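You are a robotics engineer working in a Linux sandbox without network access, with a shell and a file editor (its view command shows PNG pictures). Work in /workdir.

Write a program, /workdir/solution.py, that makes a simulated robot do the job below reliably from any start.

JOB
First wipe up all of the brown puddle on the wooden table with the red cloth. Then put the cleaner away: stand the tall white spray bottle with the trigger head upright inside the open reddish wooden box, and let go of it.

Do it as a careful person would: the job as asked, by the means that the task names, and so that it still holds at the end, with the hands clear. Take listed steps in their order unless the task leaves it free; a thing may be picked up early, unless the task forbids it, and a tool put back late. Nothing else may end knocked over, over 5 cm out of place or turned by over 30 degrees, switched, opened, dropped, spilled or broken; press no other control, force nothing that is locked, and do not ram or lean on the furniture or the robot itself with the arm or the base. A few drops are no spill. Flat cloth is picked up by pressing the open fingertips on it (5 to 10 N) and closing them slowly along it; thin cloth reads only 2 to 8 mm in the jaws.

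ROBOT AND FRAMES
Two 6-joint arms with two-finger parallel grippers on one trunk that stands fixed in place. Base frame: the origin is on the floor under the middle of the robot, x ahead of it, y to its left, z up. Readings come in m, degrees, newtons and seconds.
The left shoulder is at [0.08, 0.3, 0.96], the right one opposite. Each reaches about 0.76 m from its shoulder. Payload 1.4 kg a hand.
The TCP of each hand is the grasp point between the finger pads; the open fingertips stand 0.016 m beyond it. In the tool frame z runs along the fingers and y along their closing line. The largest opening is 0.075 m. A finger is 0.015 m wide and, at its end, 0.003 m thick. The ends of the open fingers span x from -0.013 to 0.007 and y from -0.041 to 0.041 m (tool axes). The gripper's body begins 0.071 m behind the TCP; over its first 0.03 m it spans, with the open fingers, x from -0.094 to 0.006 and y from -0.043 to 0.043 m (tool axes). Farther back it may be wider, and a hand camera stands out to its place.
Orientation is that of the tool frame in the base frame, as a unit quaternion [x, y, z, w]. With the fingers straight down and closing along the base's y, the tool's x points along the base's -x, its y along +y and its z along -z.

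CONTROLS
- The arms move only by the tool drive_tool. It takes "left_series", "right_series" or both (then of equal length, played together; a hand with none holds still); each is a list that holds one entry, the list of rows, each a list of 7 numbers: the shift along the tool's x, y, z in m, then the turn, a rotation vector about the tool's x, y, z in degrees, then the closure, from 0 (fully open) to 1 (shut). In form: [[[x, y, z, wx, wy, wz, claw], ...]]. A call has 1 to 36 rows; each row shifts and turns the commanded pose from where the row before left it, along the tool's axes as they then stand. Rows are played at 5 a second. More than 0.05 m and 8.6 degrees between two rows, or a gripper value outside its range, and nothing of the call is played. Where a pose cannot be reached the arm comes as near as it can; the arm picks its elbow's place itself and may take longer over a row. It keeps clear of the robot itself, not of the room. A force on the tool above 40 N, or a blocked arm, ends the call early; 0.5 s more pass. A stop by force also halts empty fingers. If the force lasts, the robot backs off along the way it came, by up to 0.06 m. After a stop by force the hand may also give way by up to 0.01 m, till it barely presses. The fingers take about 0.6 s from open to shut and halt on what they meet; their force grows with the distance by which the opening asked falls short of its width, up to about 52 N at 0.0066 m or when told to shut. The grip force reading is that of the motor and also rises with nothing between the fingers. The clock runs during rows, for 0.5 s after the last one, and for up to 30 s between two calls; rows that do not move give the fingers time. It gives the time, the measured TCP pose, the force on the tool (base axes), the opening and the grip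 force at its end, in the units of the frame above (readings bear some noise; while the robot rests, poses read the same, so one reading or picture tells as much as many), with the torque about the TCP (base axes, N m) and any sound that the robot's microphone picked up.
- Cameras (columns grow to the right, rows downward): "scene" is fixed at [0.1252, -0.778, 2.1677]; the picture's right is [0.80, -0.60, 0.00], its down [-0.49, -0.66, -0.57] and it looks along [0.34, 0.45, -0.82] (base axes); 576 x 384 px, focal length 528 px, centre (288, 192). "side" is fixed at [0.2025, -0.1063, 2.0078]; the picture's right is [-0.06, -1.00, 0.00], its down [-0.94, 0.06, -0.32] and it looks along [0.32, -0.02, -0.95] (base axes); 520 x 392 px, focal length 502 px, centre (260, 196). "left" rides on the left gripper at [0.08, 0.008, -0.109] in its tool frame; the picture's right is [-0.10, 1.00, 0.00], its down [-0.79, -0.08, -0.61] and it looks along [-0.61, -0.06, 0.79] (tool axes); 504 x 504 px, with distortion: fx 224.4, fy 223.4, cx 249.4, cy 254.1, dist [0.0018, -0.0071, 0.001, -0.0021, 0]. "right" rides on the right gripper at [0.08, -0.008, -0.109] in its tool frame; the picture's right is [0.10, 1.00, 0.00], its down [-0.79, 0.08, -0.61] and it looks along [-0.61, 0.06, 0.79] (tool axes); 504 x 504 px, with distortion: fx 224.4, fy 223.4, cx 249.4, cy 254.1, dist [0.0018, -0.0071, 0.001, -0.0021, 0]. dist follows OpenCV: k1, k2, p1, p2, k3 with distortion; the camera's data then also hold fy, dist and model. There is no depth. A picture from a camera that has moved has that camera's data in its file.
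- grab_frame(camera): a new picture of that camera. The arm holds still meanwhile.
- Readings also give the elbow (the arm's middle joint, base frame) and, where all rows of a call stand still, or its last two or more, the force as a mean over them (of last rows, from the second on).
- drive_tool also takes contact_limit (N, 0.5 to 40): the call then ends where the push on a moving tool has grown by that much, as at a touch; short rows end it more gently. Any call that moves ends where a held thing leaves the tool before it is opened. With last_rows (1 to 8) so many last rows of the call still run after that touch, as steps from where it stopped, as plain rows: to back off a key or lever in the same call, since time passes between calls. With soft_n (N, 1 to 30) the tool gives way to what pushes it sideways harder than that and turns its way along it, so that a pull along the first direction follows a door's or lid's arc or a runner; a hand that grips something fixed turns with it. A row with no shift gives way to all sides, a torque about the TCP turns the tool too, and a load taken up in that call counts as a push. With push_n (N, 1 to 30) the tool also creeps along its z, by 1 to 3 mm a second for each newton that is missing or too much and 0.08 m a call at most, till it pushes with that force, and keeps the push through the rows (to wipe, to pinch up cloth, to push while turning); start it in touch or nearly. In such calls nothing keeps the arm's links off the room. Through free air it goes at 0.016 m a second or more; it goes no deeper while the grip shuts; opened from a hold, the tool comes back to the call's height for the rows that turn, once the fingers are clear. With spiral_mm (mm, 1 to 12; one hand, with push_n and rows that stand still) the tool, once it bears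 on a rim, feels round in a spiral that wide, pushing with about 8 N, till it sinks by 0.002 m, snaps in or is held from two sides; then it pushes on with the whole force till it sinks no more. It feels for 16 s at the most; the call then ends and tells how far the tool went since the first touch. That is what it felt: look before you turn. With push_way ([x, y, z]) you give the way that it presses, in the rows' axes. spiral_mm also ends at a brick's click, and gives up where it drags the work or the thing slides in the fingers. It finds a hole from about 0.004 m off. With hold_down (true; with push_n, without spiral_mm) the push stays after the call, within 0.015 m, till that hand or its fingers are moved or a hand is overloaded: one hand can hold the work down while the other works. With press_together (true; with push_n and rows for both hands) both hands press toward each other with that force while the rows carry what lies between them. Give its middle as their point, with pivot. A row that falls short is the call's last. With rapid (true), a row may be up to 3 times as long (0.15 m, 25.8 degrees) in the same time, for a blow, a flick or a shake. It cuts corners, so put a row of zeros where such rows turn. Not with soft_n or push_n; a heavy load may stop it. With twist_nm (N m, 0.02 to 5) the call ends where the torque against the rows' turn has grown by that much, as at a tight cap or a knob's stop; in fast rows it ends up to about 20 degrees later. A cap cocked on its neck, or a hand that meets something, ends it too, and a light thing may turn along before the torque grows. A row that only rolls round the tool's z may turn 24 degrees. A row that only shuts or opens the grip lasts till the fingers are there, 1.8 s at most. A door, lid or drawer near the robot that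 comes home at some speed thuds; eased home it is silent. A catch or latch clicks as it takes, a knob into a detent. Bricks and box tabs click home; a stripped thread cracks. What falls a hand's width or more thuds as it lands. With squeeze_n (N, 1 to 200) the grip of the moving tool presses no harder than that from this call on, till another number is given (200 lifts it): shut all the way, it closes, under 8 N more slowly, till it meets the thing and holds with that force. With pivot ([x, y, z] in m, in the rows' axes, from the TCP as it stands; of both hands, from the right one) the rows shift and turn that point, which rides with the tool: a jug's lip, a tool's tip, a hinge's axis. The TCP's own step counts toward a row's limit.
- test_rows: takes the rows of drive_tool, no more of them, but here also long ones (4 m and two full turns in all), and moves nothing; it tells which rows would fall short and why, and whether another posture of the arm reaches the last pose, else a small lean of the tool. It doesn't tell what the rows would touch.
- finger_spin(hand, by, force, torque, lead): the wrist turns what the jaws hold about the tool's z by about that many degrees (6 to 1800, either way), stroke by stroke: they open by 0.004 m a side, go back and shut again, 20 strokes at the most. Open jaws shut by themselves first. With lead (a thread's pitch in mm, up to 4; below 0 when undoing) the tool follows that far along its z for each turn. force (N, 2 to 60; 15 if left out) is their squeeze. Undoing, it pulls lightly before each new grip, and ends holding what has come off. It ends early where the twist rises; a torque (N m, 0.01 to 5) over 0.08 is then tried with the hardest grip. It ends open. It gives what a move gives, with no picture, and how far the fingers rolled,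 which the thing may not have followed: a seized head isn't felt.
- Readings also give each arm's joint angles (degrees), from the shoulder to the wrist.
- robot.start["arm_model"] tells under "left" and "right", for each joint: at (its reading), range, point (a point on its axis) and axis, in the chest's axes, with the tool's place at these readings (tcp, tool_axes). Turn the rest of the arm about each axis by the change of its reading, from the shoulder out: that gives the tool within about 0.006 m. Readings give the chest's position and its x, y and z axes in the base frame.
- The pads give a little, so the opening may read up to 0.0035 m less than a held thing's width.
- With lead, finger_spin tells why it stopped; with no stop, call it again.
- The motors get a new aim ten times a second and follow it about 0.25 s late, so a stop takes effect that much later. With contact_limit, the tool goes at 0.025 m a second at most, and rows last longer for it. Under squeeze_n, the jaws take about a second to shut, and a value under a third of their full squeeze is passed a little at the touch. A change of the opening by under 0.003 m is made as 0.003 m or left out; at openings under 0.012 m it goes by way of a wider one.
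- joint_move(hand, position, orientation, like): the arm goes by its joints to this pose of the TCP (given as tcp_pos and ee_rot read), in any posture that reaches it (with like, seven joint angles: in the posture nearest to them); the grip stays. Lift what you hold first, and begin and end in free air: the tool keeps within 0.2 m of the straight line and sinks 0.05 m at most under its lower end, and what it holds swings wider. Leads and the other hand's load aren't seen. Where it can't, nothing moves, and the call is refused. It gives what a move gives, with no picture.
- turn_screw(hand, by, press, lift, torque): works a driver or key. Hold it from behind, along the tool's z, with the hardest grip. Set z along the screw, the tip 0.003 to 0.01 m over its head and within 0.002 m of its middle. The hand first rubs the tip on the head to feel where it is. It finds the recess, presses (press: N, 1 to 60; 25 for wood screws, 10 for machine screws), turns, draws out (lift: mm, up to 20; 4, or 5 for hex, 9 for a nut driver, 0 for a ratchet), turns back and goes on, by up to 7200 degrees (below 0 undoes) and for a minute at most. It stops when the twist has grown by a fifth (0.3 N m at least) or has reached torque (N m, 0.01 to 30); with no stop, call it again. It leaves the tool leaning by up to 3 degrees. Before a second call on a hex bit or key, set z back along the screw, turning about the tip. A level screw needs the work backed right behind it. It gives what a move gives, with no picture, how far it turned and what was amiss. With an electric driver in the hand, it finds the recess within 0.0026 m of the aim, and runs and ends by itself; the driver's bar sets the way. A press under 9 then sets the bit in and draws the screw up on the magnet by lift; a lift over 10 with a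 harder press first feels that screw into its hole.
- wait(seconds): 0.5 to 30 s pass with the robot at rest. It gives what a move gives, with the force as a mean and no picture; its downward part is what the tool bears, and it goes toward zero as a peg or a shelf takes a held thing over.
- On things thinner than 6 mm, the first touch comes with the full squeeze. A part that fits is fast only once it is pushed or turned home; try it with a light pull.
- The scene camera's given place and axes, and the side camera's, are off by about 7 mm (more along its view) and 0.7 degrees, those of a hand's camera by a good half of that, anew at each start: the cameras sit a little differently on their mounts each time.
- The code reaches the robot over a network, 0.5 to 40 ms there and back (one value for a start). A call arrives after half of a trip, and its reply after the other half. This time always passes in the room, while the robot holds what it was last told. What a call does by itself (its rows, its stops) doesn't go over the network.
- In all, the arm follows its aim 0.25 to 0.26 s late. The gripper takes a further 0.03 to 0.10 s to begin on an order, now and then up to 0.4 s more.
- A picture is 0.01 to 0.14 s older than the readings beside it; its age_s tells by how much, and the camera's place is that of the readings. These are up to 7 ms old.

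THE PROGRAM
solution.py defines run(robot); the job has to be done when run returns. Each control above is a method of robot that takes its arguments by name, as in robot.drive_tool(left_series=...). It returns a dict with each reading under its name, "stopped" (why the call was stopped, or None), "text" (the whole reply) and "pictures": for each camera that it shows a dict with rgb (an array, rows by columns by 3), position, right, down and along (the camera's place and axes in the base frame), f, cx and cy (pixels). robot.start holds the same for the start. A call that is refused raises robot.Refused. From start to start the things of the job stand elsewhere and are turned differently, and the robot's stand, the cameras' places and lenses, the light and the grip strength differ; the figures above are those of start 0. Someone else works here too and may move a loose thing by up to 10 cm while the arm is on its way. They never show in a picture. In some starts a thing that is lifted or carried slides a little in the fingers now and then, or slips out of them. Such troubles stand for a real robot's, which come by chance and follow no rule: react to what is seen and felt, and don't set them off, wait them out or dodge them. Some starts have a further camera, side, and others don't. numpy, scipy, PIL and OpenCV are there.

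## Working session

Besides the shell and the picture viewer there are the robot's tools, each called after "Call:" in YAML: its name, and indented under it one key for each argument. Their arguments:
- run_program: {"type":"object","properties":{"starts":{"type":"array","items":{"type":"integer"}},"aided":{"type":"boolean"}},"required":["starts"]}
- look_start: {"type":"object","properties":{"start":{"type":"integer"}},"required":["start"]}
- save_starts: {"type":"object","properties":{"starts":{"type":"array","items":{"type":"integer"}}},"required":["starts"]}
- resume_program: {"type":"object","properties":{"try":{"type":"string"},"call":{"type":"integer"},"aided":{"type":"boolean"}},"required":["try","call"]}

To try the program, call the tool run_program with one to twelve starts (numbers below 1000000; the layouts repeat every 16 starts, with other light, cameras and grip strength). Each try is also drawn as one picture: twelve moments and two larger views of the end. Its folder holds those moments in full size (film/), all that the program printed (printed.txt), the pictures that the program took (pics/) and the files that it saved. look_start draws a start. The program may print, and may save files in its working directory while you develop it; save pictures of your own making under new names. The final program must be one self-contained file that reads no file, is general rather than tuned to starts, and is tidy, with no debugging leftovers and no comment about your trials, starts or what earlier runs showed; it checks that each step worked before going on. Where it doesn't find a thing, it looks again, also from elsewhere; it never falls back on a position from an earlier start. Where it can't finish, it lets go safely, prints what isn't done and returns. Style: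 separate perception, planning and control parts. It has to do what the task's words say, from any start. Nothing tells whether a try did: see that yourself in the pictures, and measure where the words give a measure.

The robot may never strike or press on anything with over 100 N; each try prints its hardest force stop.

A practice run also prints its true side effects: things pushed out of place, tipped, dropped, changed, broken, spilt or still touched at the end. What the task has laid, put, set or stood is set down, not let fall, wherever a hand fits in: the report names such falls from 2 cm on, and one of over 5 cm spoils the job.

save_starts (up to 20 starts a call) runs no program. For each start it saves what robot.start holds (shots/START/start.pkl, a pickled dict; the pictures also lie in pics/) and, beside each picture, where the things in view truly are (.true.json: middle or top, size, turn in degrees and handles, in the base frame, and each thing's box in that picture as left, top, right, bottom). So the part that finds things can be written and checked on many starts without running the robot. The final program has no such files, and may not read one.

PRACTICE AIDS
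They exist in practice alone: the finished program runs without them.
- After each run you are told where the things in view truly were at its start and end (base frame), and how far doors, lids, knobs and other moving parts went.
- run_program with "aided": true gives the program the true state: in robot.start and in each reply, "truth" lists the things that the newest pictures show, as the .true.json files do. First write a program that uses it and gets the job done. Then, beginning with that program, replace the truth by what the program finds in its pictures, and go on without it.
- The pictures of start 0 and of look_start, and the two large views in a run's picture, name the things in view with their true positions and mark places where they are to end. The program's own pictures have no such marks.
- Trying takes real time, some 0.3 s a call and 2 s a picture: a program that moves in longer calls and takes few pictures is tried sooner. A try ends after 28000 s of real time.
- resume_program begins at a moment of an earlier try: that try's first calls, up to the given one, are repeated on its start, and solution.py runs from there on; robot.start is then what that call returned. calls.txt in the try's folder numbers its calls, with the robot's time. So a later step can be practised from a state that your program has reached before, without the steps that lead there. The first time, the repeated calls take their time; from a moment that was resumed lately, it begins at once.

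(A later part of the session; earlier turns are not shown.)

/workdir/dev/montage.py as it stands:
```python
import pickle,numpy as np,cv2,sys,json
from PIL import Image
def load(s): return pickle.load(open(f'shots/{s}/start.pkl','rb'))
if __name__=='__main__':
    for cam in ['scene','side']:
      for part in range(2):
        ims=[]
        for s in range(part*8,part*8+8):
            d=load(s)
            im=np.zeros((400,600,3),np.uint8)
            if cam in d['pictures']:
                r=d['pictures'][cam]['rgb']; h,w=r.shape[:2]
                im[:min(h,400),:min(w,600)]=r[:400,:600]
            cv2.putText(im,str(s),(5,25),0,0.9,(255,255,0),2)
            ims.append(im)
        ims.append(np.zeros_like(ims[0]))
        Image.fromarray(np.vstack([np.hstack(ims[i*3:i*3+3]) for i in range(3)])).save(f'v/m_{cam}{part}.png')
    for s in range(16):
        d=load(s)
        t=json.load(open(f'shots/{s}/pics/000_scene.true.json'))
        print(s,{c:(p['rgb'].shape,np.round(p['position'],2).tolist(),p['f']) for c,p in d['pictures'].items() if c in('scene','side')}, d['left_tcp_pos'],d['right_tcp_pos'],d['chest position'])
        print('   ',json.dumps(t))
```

View /workdir/v/m_scene0.png

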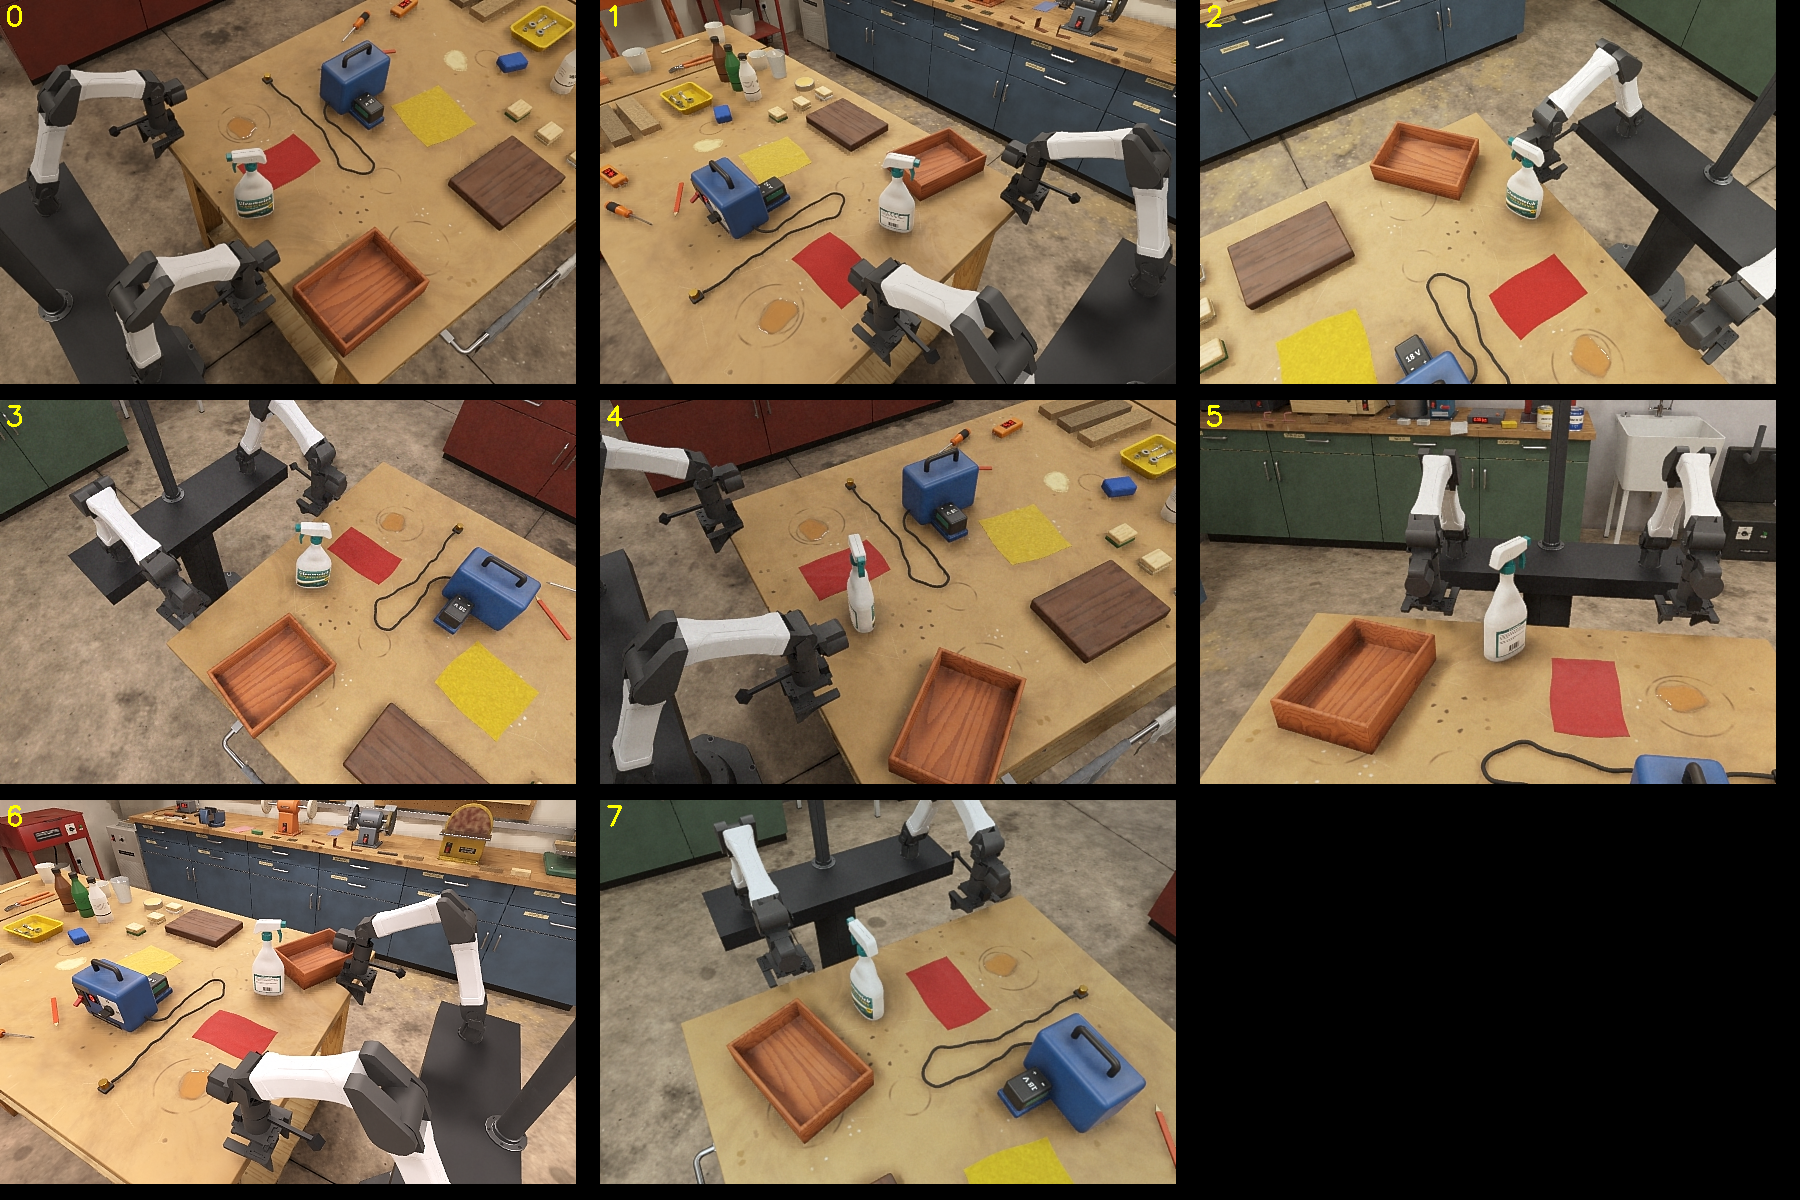

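View /workdir/v/m_scene1.png

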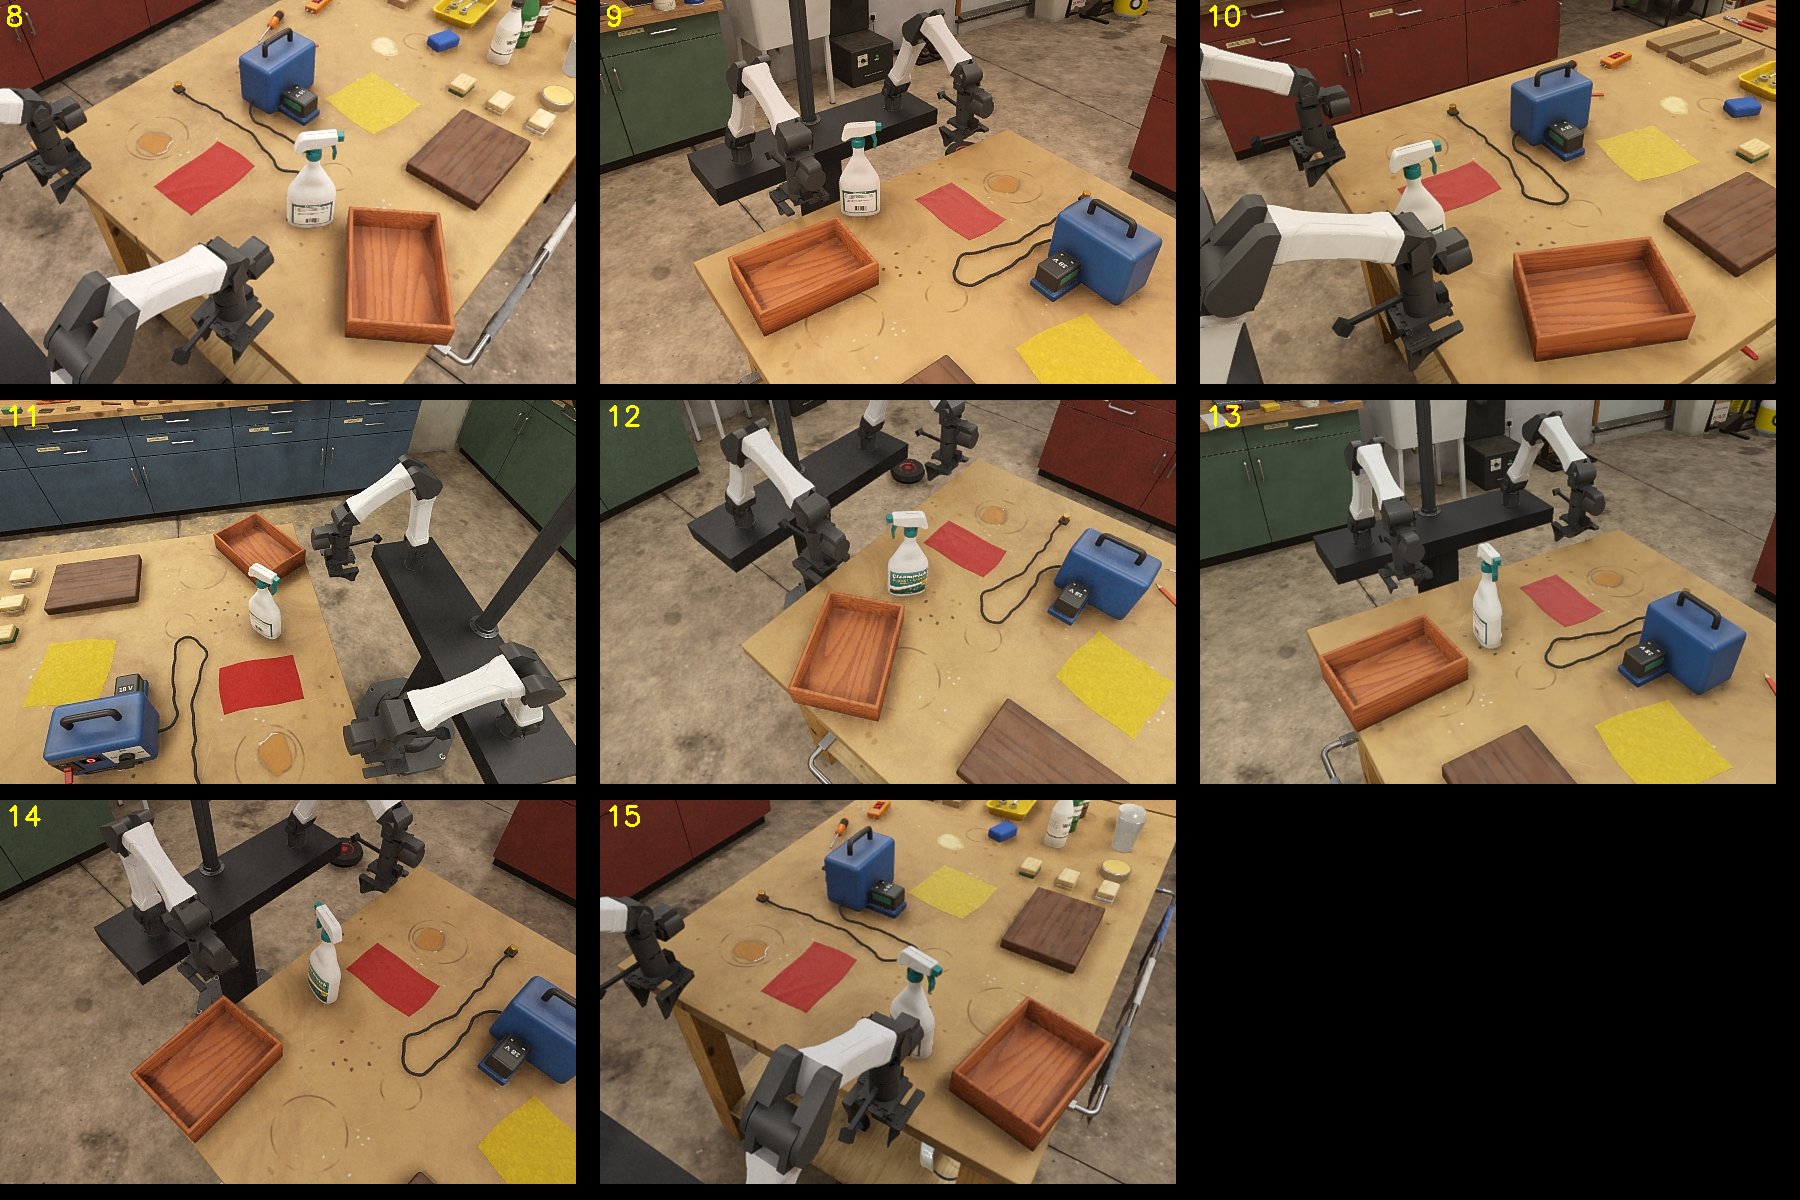

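View /workdir/v/m_side0.png

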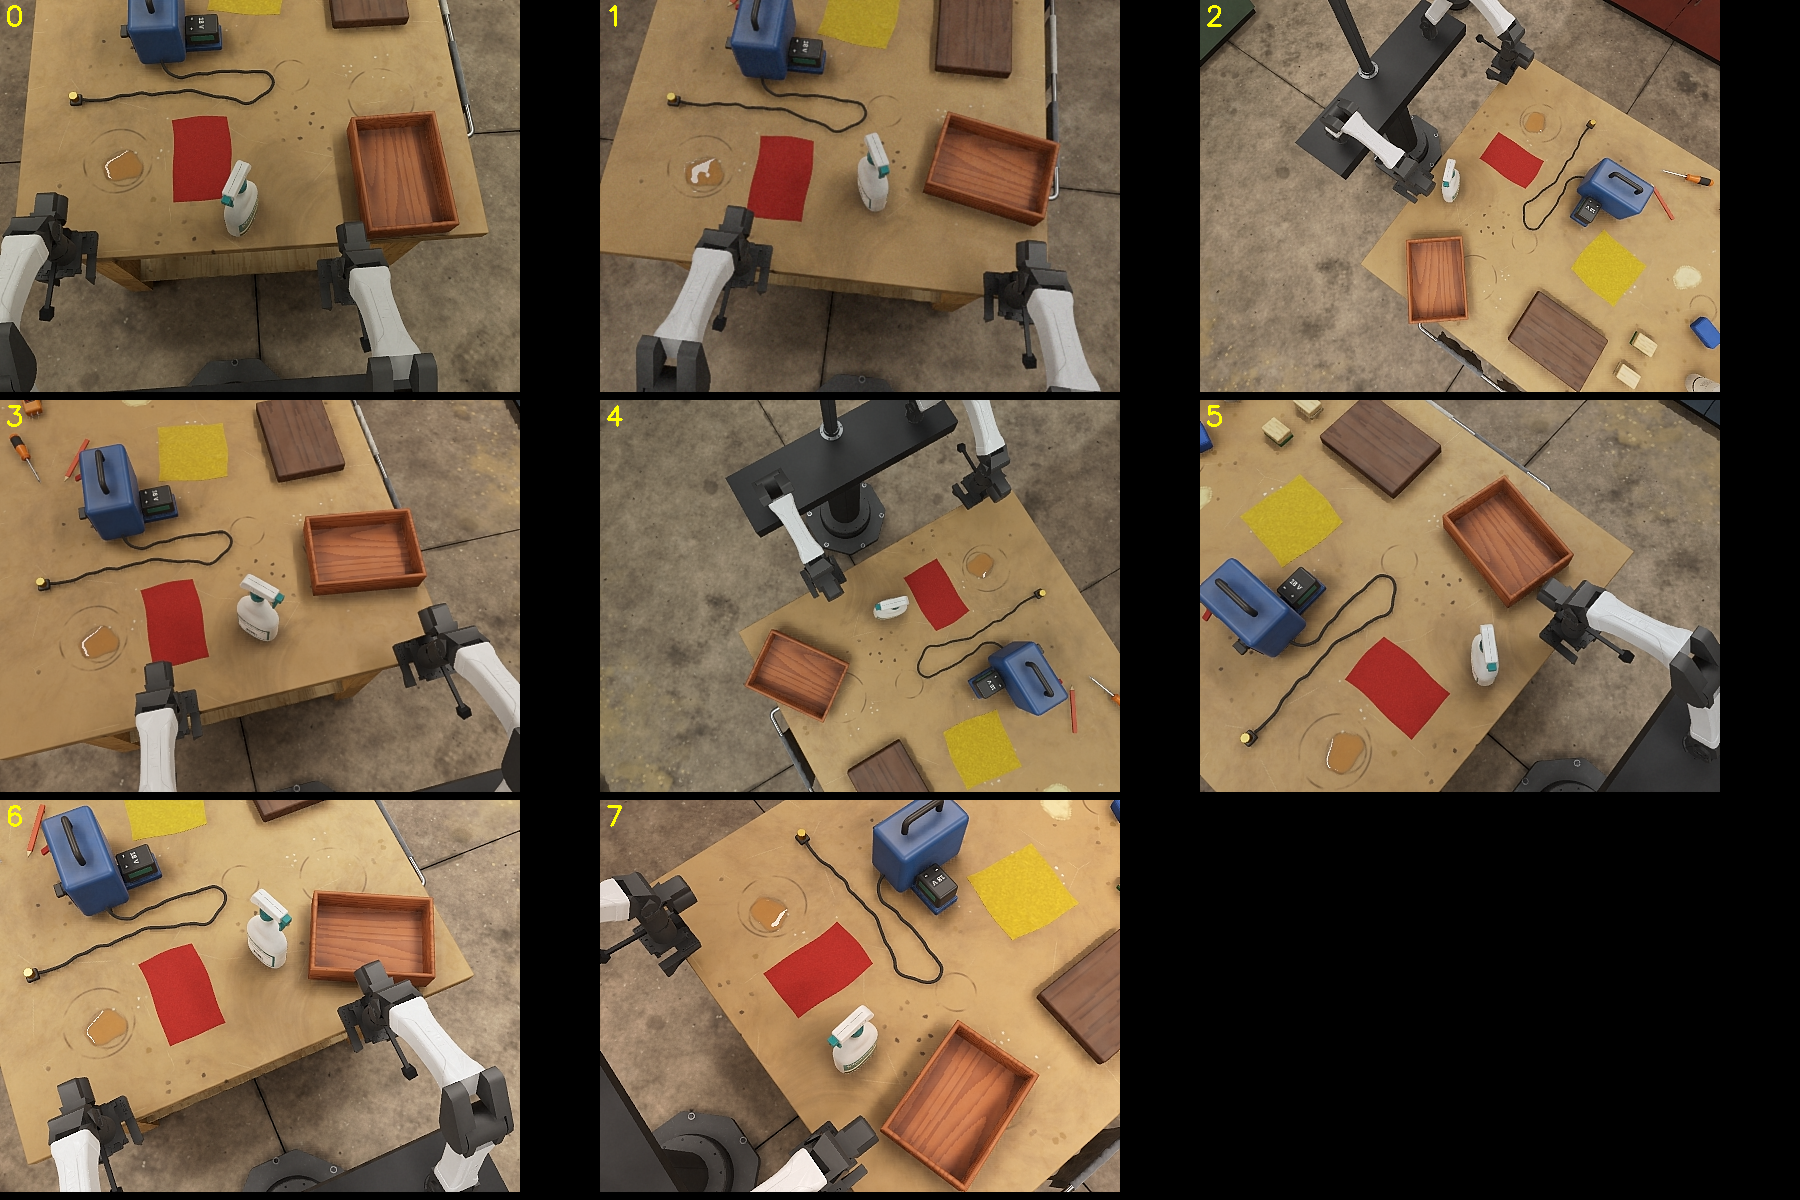

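View /workdir/v/m_side1.png

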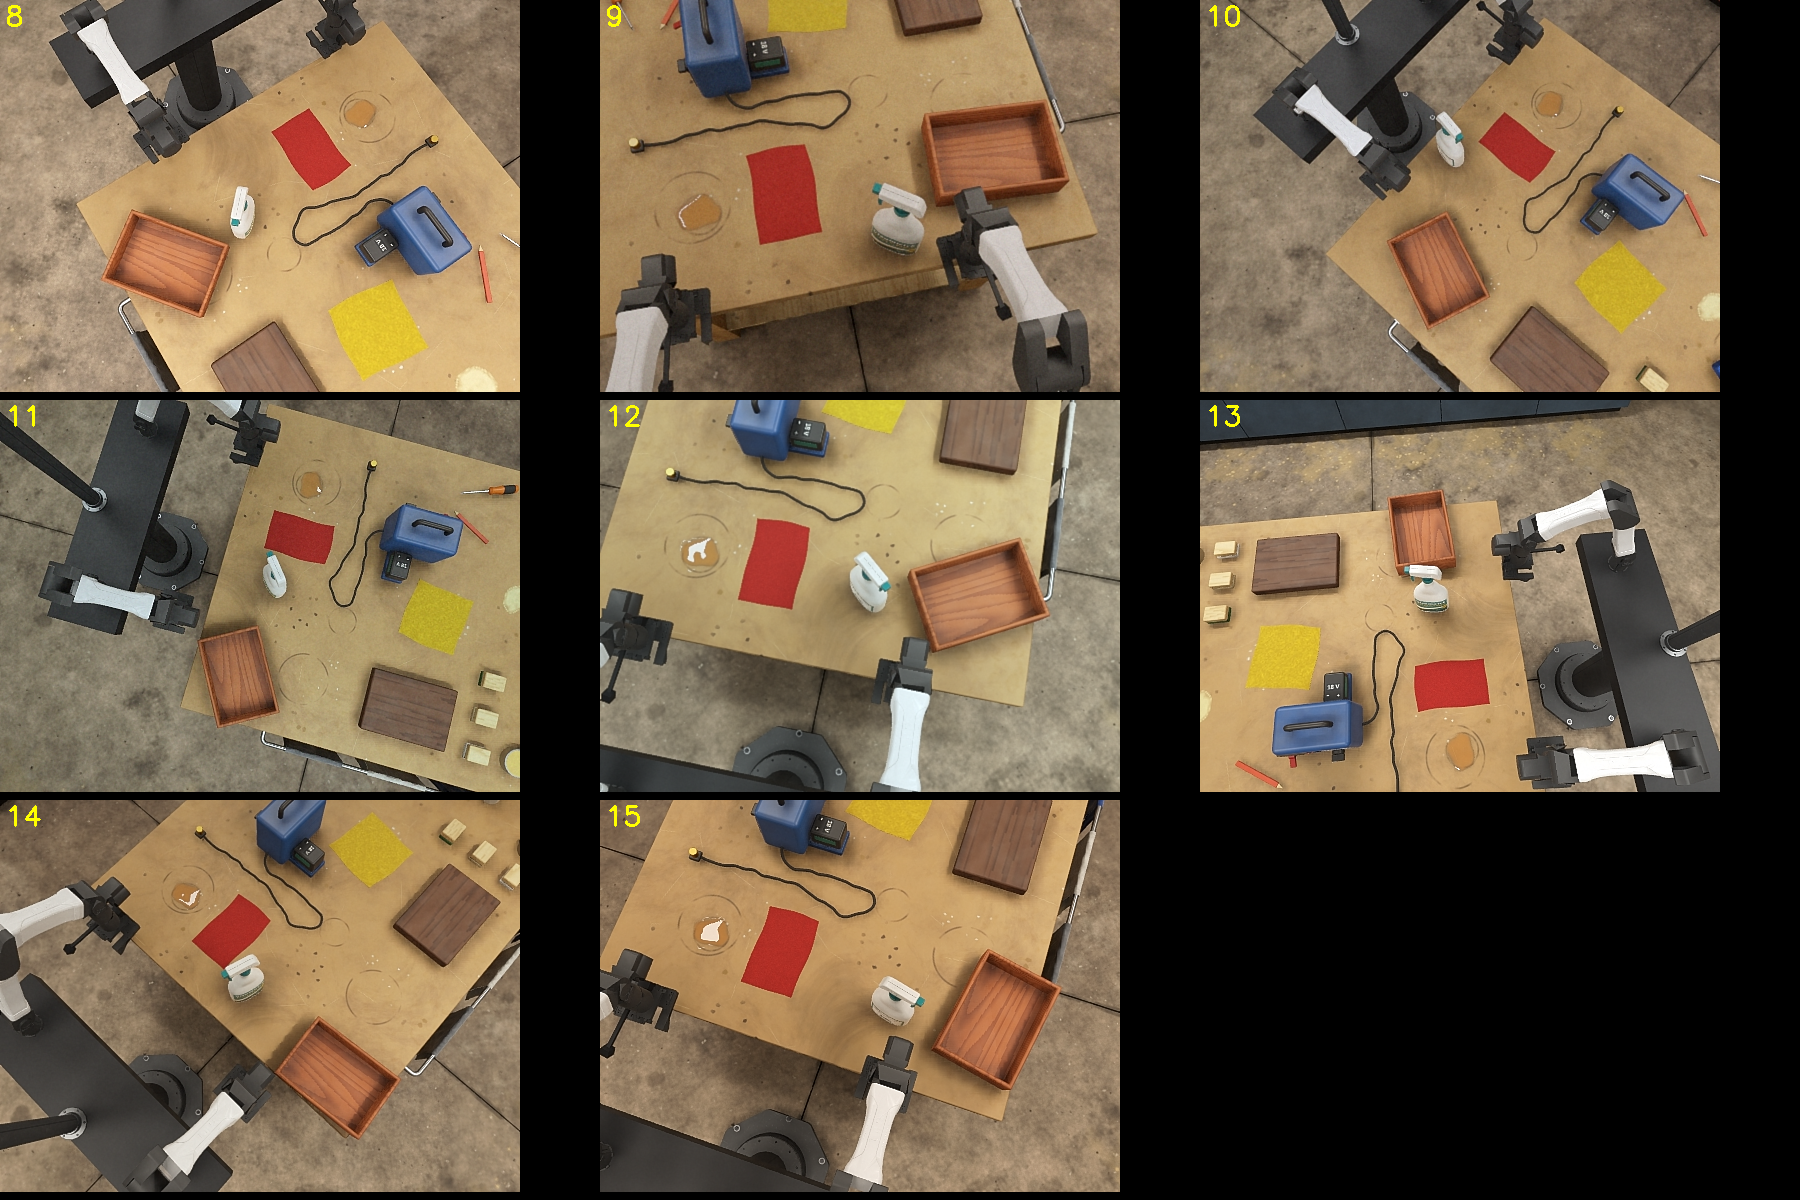

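```bash
cd /workdir; cat > dev/zoom.py <<'E'
import sys; sys.path.insert(0,'dev')
from montage import *
ims=[]
for s in [0,5,8,9,10,12,15,13,7,14]:
    d=load(s); t=json.load(open(f'shots/{s}/pics/000_scene.true.json'))
    b=[x for x in t['things'] if x['name']=='spray bottle'][0]['box']
    cx,cy=(b[0]+b[2])//2,(b[1]+b[3])//2
    r=d['pictures']['scene']['rgb'][cy-70:cy+70,cx-45:cx+45]
    ims.append(cv2.resize(r,None,fx=4,fy=4,interpolation=cv2.INTER_CUBIC))
Image.fromarray(np.vstack([np.hstack(ims[:5]),np.hstack(ims[5:])])).save('v/z.png')
E
python3 dev/zoom.py; cat shots/0/pics/000_left.true.json; pip list 2>/dev/null | head -50; python3 --version
```

```text
{"time_s": 0.0, "things": [{"name": "solvent cloth", "centre": [0.683, 0.008, 0.881], "corners": [[0.573, 0.079, 0.881], [0.574, -0.06, 0.881], [0.79, -0.058, 0.881], [0.789, 0.08, 0.881]], "top_z": 0.883, "own_corners": [[0.573, 0.079, 0.881], [0.574, -0.06, 0.881], [0.79, -0.058, 0.881], [0.789, 0.08, 0.881]], "lies_open": 1.0, "box": [-23, 393, 148, 457]}, {"name": "spray bottle", "centre": [0.527, -0.082, 1.015], "size": [0.111, 0.058, 0.27], "yaw": -26.0, "tilt": 0, "foot_top_z": [0.88, 1.15]}, {"name": "cherry box", "centre": [0.596, -0.454, 0.915], "size": [0.2, 0.28, 0.07], "yaw": -89.0, "tilt": 0, "foot_top_z": [0.88, 0.95]}, {"name": "spray bottle trigger", "centre": [0.494, -0.066, 1.105], "handles": [[0.488, -0.063, 1.1]], "moves": "turns", "axis": [-0.44, -0.9, 0.0], "pivot": [0.498, -0.068, 1.128], "now": -0.0, "shut_open": [0.0, 20.0]}]}Python 3.13.15
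```

View /workdir/v/z.png

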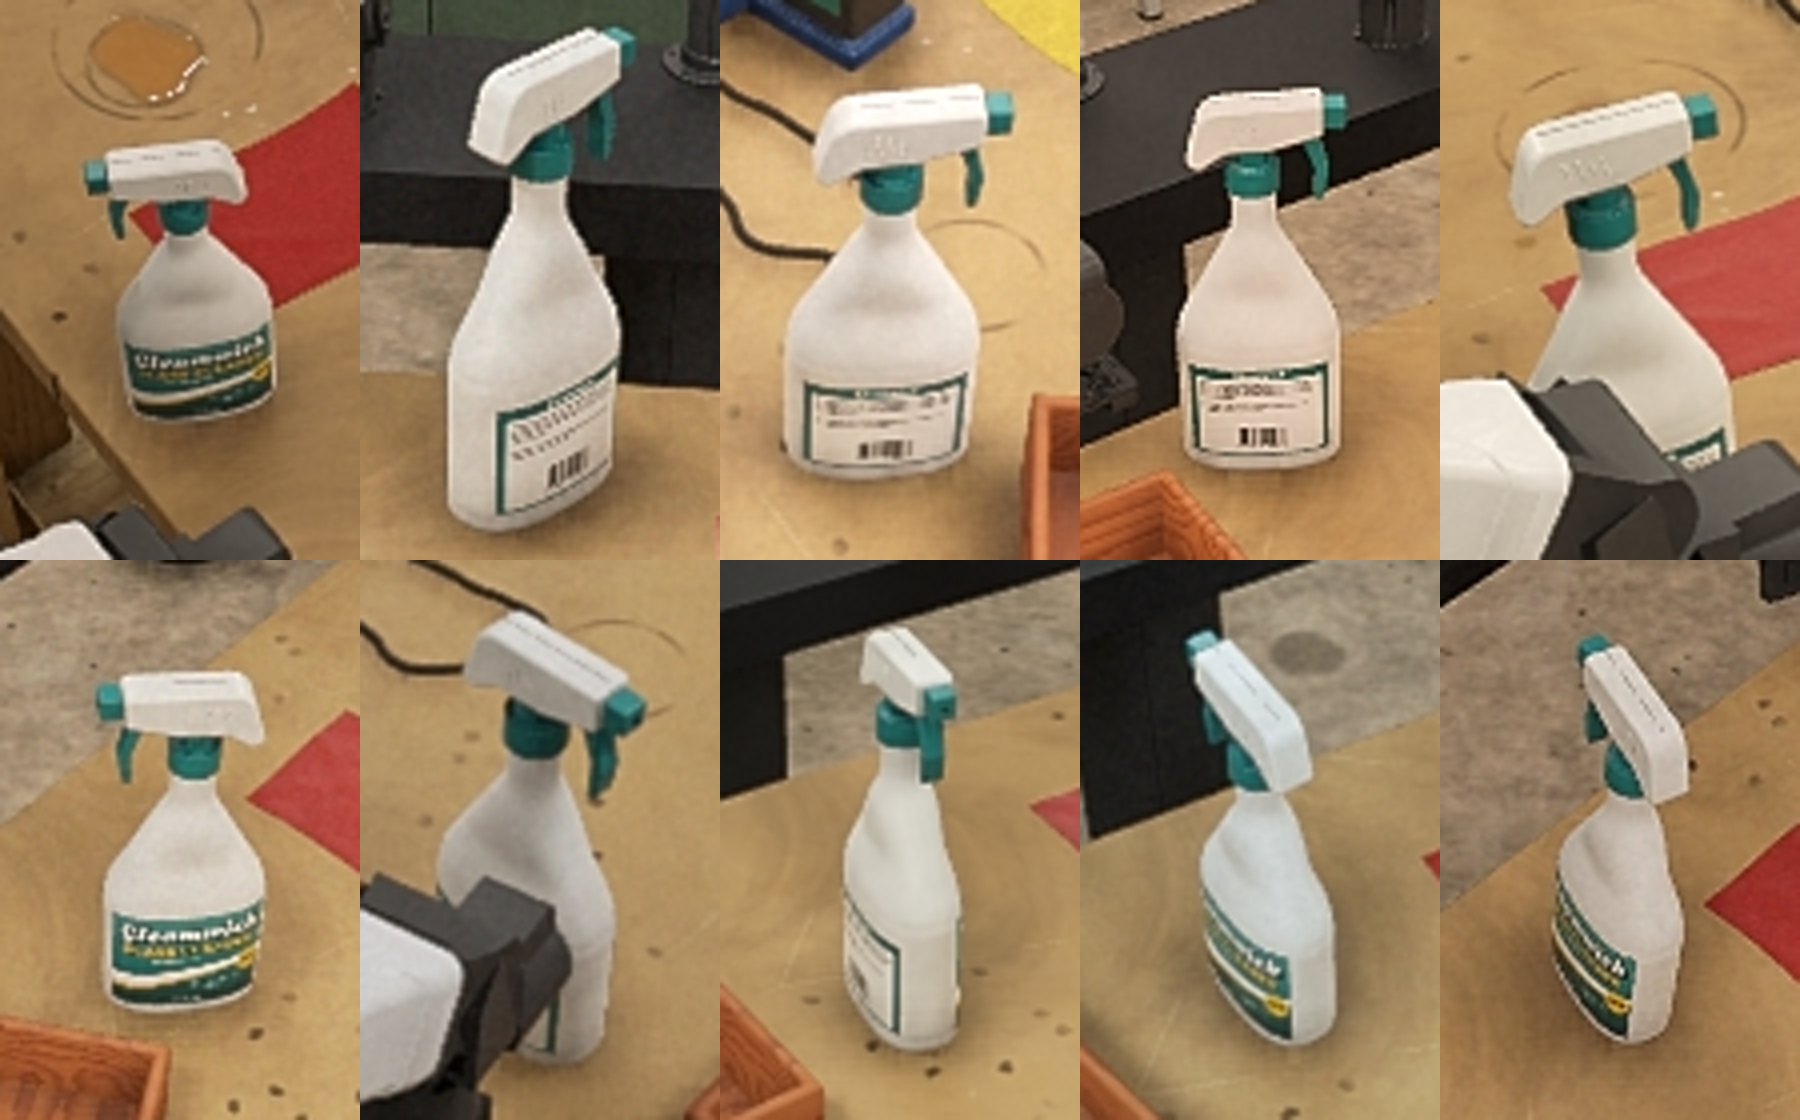

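```bash
cd /workdir; cat > dev/kin.py <<'E'
import numpy as np
from scipy.spatial.transform import Rotation as Rot
J=[0,1,3,4,5,6]
class Kin:
    def __init__(s,start,side):
        m=start['arm_model'][side]
        s.c=np.array(start['chest position']); 
        s.q0=np.radians(np.array(m['at'])[J]); s.lim=np.radians(np.array(m['range'])[J])
        s.pt=np.array(m['point'])[J]+s.c; ax=np.array(m['axis'])[J]; s.ax=ax/np.linalg.norm(ax,axis=1)[:,None]
        s.p0=np.array(m['tcp'])+s.c; s.R0=Rot.from_matrix(np.array(m['tool_axes']).T).as_matrix()
    def fk(s,q):
        R=np.eye(3); t=np.zeros(3); P=[];A=[]
        for i in range(6):
            P.append(R@s.pt[i]+t); A.append(R@s.ax[i])
            Ri=Rot.from_rotvec(s.ax[i]*(q[i]-s.q0[i])).as_matrix()
            t=t+R@(s.pt[i]-Ri@s.pt[i]); R=R@Ri
        return R@s.p0+t,R@s.R0,np.array(P),np.array(A)
    def ik(s,p,R,q=None,it=60):
        q=s.q0.copy() if q is None else q.copy()
        for _ in range(it):
            pp,RR,P,A=s.fk(q)
            e=np.r_[p-pp,0.25*Rot.from_matrix(R@RR.T).as_rotvec()]
            if np.linalg.norm(e)<1e-4: break
            Jm=np.vstack([np.cross(A,pp-P).T,0.25*A.T])
            dq=np.linalg.solve(Jm.T@Jm+1e-4*np.eye(6),Jm.T@e)
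            dq*=min(1,0.3/np.abs(dq).max())
            q=np.clip(q+dq,s.lim[:,0],s.lim[:,1])
        return q,np.linalg.norm(e)
def orient(az,tilt,roll=0):
    """tilt from straight down toward azimuth az"""
    R0=np.diag([-1.,1,-1])
    return Rot.from_euler('z',az,degrees=True).as_matrix()@Rot.from_euler('y',-tilt,degrees=True).as_matrix()@R0@Rot.from_euler('z',roll,degrees=True).as_matrix()
if __name__=='__main__':
    import pickle
    d=pickle.load(open('shots/0/start.pkl','rb'))
    k=Kin(d,'left')
    for z in [0.895,0.95,1.07,1.15,1.25]:
        print('z',z)
        for tilt in [0,15,30,45,60,75,90,105]:
            ok=[]
            q=None
            for r in np.arange(0.2,0.85,0.01):
                q,e=k.ik(np.array([0.06+r,0.3,z]),orient(0,tilt),None)
                if e<1e-3 and q[2]>np.radians(15): ok.append(round(r,2))
            print('  tilt',tilt,ok[:1],ok[-1:])
    print(np.degrees(k.ik(np.array([0.7,0.3,1.07]),orient(0,90))[0]))
    print(np.degrees(k.ik(np.array([0.68,0.3,0.895]),orient(0,45))[0]))
E
python3 dev/kin.py
```

```text
z 0.895
  tilt 0 [np.float64(0.2)] [np.float64(0.45)]
  tilt 15 [np.float64(0.2)] [np.float64(0.52)]
  tilt 30 [np.float64(0.2)] [np.float64(0.59)]
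  tilt 45 [np.float64(0.2)] [np.float64(0.65)]
  tilt 60 [np.float64(0.2)] [np.float64(0.71)]
  tilt 75 [np.float64(0.32)] [np.float64(0.75)]
  tilt 90 [np.float64(0.48)] [np.float64(0.77)]
  tilt 105 [np.float64(0.63)] [np.float64(0.77)]
z 0.95
  tilt 0 [np.float64(0.2)] [np.float64(0.41)]
  tilt 15 [np.float64(0.2)] [np.float64(0.5)]
  tilt 30 [np.float64(0.2)] [np.float64(0.56)]
  tilt 45 [np.float64(0.2)] [np.float64(0.63)]
  tilt 60 [np.float64(0.2)] [np.float64(0.7)]
  tilt 75 [np.float64(0.22)] [np.float64(0.74)]
  tilt 90 [np.float64(0.34)] [np.float64(0.77)]
  tilt 105 [np.float64(0.58)] [np.float64(0.77)]
z 1.07
  tilt 0 [] []
  tilt 15 [np.float64(0.2)] [np.float64(0.37)]
  tilt 30 [np.float64(0.2)] [np.float64(0.49)]
  tilt 45 [np.float64(0.2)] [np.float64(0.57)]
  tilt 60 [np.float64(0.2)] [np.float64(0.64)]
  tilt 75 [np.float64(0.2)] [np.float64(0.71)]
  tilt 90 [np.float64(0.21)] [np.float64(0.75)]
  tilt 105 [np.float64(0.24)] [np.float64(0.77)]
z 1.15
  tilt 0 [] []
  tilt 15 [] []
  tilt 30 [np.float64(0.21)] [np.float64(0.36)]
  tilt 45 [np.float64(0.2)] [np.float64(0.49)]
  tilt 60 [np.float64(0.2)] [np.float64(0.58)]
  tilt 75 [np.float64(0.2)] [np.float64(0.66)]
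  tilt 90 [np.float64(0.2)] [np.float64(0.72)]
  tilt 105 [np.float64(0.2)] [np.float64(0.75)]
z 1.25
  tilt 0 [] []
  tilt 15 [] []
  tilt 30 [] []
  tilt 45 [] []
  tilt 60 [np.float64(0.2)] [np.float64(0.46)]
  tilt 75 [np.float64(0.2)] [np.float64(0.57)]
  tilt 90 [np.float64(0.2)] [np.float64(0.65)]
  tilt 105 [np.float64(0.2)] [np.float64(0.7)]
[-2.03065880e-02  3.14411366e+01  8.87326990e+01 -3.01815188e+01
  8.99838193e+01  1.45497031e-04]
[-1.85802919e-02  5.27134005e+01  5.64957362e+01  2.57776235e+01
  8.99895413e+01 -9.51964780e-03]
```

```bash
cd /workdir; cat > dev/lib.py <<'E'
import numpy as np, pickle, time
from scipy.spatial.transform import Rotation as Rot
np.set_printoptions(precision=4,suppress=True,linewidth=160)
def orient(az,tilt,roll=0):
    R0=np.diag([-1.,1,-1])
    return Rot.from_euler('z',az,degrees=True).as_matrix()@Rot.from_euler('y',-tilt,degrees=True).as_matrix()@R0@Rot.from_euler('z',roll,degrees=True).as_matrix()
class Dev:
    def __init__(s,robot):
        s.r=robot; s.last=robot.start; s.log=[robot.start]; s.claw={'left':0,'right':0}
        s.cmd={h:s.pose(h) for h in('left','right')}
    def pose(s,h): return np.array(s.last[h+'_tcp_pos']),Rot.from_quat(s.last[h+'_ee_rot']).as_matrix()
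    def call(s,name,**k):
        r=getattr(s.r,name)(**k); s.log.append(r)
        if 'left_tcp_pos' in r or 'right_tcp_pos' in r: s.last={**s.last,**r}
        return r
    def rows(s,h,p,R,step=0.03,ang=6,frm=None,claw=None,n=None):
        p0,R0=frm or s.cmd[h]
        rv=Rot.from_matrix(R0.T@R).as_rotvec()
        n=n or max(1,int(np.ceil(max(np.linalg.norm(p-p0)/step,np.degrees(np.linalg.norm(rv))/ang))))
        out=[]
        for i in range(n):
            Ri=R0@Rot.from_rotvec(rv*i/n).as_matrix()
            out.append([*map(float,Ri.T@(p-p0)/n),*map(float,np.degrees(rv)/n),float(s.claw[h] if claw is None else claw)])
        return out
    def go(s,h,p,R=None,step=0.03,ang=6,frm=None,n=None,**k):
        p=np.array(p,float); R=s.cmd[h][1] if R is None else R
        rows=s.rows(h,p,R,step,ang,frm,n=n)
        for i in range(0,len(rows),36):
            r=s.call('drive_tool',**{h+'_series':[rows[i:i+36]]},**k)
            if r['stopped']: break
        s.cmd[h]=(p,R); s.show(h,r); return r
    def show(s,h,r):
        pm,Rm=s.pose(h); p,R=s.cmd[h]
        print(f"#{len(s.log)-1} t={r.get('time')} {h} cmd",p,'meas',pm,'dR',np.degrees(Rot.from_matrix(Rm@R.T).as_rotvec()).round(1),'F',r.get(h+'_wrist_force'),'w',r.get(h+'_grip_width'),r.get(h+'_gripper_force'),'stop',r['stopped'],list(r.get('pictures',{})))
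    def grab(s,c): return s.call('grab_frame',camera=c)
    def save(s): pickle.dump(s.log,open('log.pkl','wb'))
E
cat > dev/e1.py <<'E'
def run(robot):
    d=Dev(robot)
    print(robot.start.get('truth'))
    r=d.go('left',[0.38,0.3,1.0]); print(r['text']); print(r.keys())
    for i in range(3): d.go('left',[0.38,0.3,1.0])
    r=d.go('left',[0.50,0.25,1.06],orient(-10,30))
    r=d.grab('left'); print(r['text'],r.keys())
    d.go('left',[0.58,0.2,1.08],orient(-10,45,90))
    d.grab('left')
    d.go('left',[0.58,0.2,1.08],orient(-10,45,-90))
    d.grab('left')
    d.go('right',[0.28,-0.3,1.02])
    d.go('right',[0.36,-0.2,1.12],orient(30,75))
    d.grab('right')
    d.go('right',[0.39,-0.18,1.07],orient(35,90))
    d.grab('right'); d.grab('scene'); d.grab('side')
    d.go('left',[0.42,0.08,1.1],orient(-70,80,0))
    d.grab('left'); d.grab('right'); d.grab('scene'); d.grab('side')
    d.save()
E
cat dev/lib.py dev/e1.py > solution.py
```

```text
(no output)
```

Call:
run_program:
  starts: [0]
  aided: true

```text
start 0: the program ran to its end; ended at 27 s after 22 calls; force stops 0; side effects: none; picture: runs/002_start0/film.png
truly, at the start (base frame, m): solvent cloth middle [0.683, 0.008, 0.881], its own corners [[0.573, 0.079, 0.881], [0.574, -0.06, 0.881], [0.79, -0.058, 0.881], [0.789, 0.08, 0.881]], 100% lying open; spray bottle middle [0.527, -0.082, 1.015], turned -26.0 degrees; cherry box middle [0.596, -0.454, 0.915], turned -89.0 degrees; spray bottle trigger middle [0.494, -0.066, 1.105], turned to -0.0 degrees (shut 0.0, open 20.0)
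truly, at the end (base frame, m): solvent cloth middle [0.683, 0.008, 0.881], its own corners [[0.573, 0.079, 0.881], [0.574, -0.06, 0.881], [0.79, -0.058, 0.881], [0.789, 0.08, 0.881]], 100% lying open; spray bottle middle [0.527, -0.082, 1.015], turned -26.0 degrees; cherry box middle [0.596, -0.454, 0.915], turned -89.0 degrees; spray bottle trigger middle [0.494, -0.066, 1.105], turned to -0.0 degrees (shut 0.0, open 20.0)
truly, parts that move: spray bottle trigger turns from 0 (shut) to 20 (open) degrees: -0 at the start, -0 to -0 on the way, -0 at the end; inflator pressure dial turns from 0 (shut) to 180 (open) degrees: 0 at the start, 0 to 0 on the way, 0 at the end
0.003, -0.002]
left_wrist_force: [-1.4, 0.0, -1.9]
left_ft_torque: [0.01, -0.06, 0.0]
left_grip_width: 0.075
left_gripper_force: 0.1
left_joint angles: [0.2, 20.6, 0.0, 77.0, 82.6, 90.4, -0.3]
left_elbow: [0.173, 0.3, 1.2069]
right_tcp_pos: [0.3068, -0.3022, 0.8844]
right_ee_rot: [0.0, 1.0, -0.004, 0.003]
right_wrist_force: [-0.5, -0.3, 0.1]
right_ft_torque: [-0.01, -0.02, -0.01]
right_grip_width: 0.075
right_gripper_force: 0.0
right_joint angles: [-0.2, 7.9, 0.0, 118.3, 53.4, 90.4, -0.2]
right_elbow: [0.116, -0.3, 1.2211]
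left joints allow a turn about the tool's z of: [120.0, -120.0]
chest position: [0.0, -0.0001, 0.9601]
chest axes: [[1.0, 0.0, 0.0], [0.0, 1.0, 0.0], [0.0, 0.0, 1.0]]
dict_keys(['stopped', 'text', 'time', 'left_tcp_pos', 'left_ee_rot', 'left_wrist_force', 'left_ft_torque', 'left_grip_width', 'left_gripper_force', 'left_joint angles', 'left_elbow', 'right_tcp_pos', 'right_ee_rot', 'right_wrist_force', 'right_ft_torque', 'right_grip_width', 'right_gripper_force', 'right_joint angles', 'right_elbow', "left joints allow a turn about the tool's z of", 'chest position', 'chest axes', 'truth', 'pictures'])
#2 t=2.1 left cmd [0.38 0.3  1.  ] meas [0.3791 0.3001 0.994 ] dR [-0.1  0.9 -0.1] F [1.3, -0.8, -1.3] w 0.075 0.1 stop None []
#3 t=2.8 left cmd [0.38 0.3  1.  ] meas [0.3791 0.3001 0.994 ] dR [-0.1  0.9 -0.1] F [-0.5, 0.5, -2.4] w 0.075 0.0 stop None []
#4 t=3.5 left cmd [0.38 0.3  1.  ] meas [0.3791 0.3001 0.9941] dR [-0.1  0.9 -0.1] F [0.4, 0.4, -2.0] w 0.075 0.0 stop None []
#5 t=5.2 left cmd [0.5  0.25 1.06] meas [0.496  0.2515 1.0607] dR [0.1 0.3 0.5] F [-8.5, 1.1, -5.8] w 0.075 0.1 stop None []
taken dict_keys(['stopped', 'text', 'taken', 'truth', 'pictures'])
#7 t=8.9 left cmd [0.58 0.2  1.08] meas [0.5804 0.202  1.0729] dR [0.1 0.9 0.7] F [5.7, -2.2, 1.9] w 0.075 0.1 stop None []
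#9 t=15.4 left cmd [0.58 0.2  1.08] meas [0.5814 0.1997 1.0734] dR [ 0.5  0.8 -0.3] F [5.7, -0.9, 3.1] w 0.075 0.0 stop None []
#11 t=17.0 right cmd [ 0.28 -0.3   1.02] meas [ 0.2794 -0.3009  1.0155] dR [0.1 0.7 0.1] F [-0.2, -0.4, -2.8] w 0.075 0.0 stop None []
#12 t=20.3 right cmd [ 0.36 -0.2   1.12] meas [ 0.3606 -0.2013  1.1207] dR [ 0.   0.4 -0.3] F [1.3, -0.1, 3.4] w 0.075 0.1 stop None []
#14 t=21.4 right cmd [ 0.39 -0.18  1.07] meas [ 0.3904 -0.1796  1.0739] dR [-0.3 -0.3 -0.3] F [2.2, -0.2, 2.6] w 0.075 0.1 stop None []
#18 t=26.6 left cmd [0.42 0.08 1.1 ] meas [0.4214 0.0815 1.0932] dR [-0.1  0.7  0.4] F [-2.6, 0.8, -3.0] w 0.075 0.1 stop None []
```

```bash
cd /workdir; ls -R runs/002_start0; cat runs/002_start0/calls.txt | cut -c1-200; cat > dev/sheet.py <<'E'
import sys,glob,numpy as np,cv2
from PIL import Image
def sheet(files,out,cols=3,scale=1):
    ims=[np.array(Image.open(f).convert('RGB')) for f in files]
    H=max(i.shape[0] for i in ims);W=max(i.shape[1] for i in ims)
    rows=(len(ims)+cols-1)//cols
    S=np.zeros((rows*H,cols*W,3),np.uint8)
    for k,(i,f) in enumerate(zip(ims,files)):
        i=i.copy(); cv2.putText(i,f.split('/')[-1][:-4],(4,16),0,0.5,(0,255,255),1)
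        S[k//cols*H:k//cols*H+i.shape[0],k%cols*W:k%cols*W+i.shape[1]]=i
    if scale!=1: S=cv2.resize(S,None,fx=scale,fy=scale,interpolation=cv2.INTER_AREA)
    Image.fromarray(S).save(out)
if __name__=='__main__':
    import argparse
    a=argparse.ArgumentParser(); a.add_argument('f',nargs='+'); a.add_argument('-c',type=int,default=3); a.add_argument('-s',type=float,default=1); a.add_argument('-o',default='v/s.png')
    a=a.parse_args(); sheet(a.f,a.o,a.c,a.s)
E
python3 dev/sheet.py -c 4 $(ls runs/002_start0/pics/*.png | grep -v 000_)
```

```text
runs/002_start0:
calls.txt
film
film.png
log.pkl
pics
printed.txt
solution.py

runs/002_start0/film:
00_0s.png
01_5s.png
02_5s.png
03_15s.png
04_21s.png
05_21s.png
06_21s.png
07_21s.png
08_27s.png
09_27s.png
10_27s.png
11_27s.png

runs/002_start0/pics:
000_left.json
000_left.png
000_right.json
000_right.png
000_scene.json
000_scene.png
000_side.json
000_side.png
007_left.json
007_left.png
009_left.json
009_left.png
012_left.json
012_left.png
015_right.json
015_right.png
018_right.json
018_right.png
019_scene.json
019_scene.png
020_side.json
020_side.png
023_left.json
023_left.png
024_right.json
024_right.png
025_scene.json
025_scene.png
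026_side.json
026_side.png
1 1.4 s drive_tool
2 2.1 s drive_tool
3 2.8 s drive_tool
4 3.5 s drive_tool
5 5.2 s drive_tool
6 5.2 s grab_frame
7 8.9 s drive_tool
8 8.9 s grab_frame
9 15.4 s drive_tool
10 15.4 s grab_frame
11 17.0 s drive_tool
12 20.3 s drive_tool
13 20.3 s grab_frame
14 21.4 s drive_tool
15 21.4 s grab_frame
16 21.4 s grab_frame
17 21.5 s grab_frame
18 26.6 s drive_tool
19 26.6 s grab_frame
20 26.6 s grab_frame
21 26.6 s grab_frame
22 26.6 s grab_frame
```

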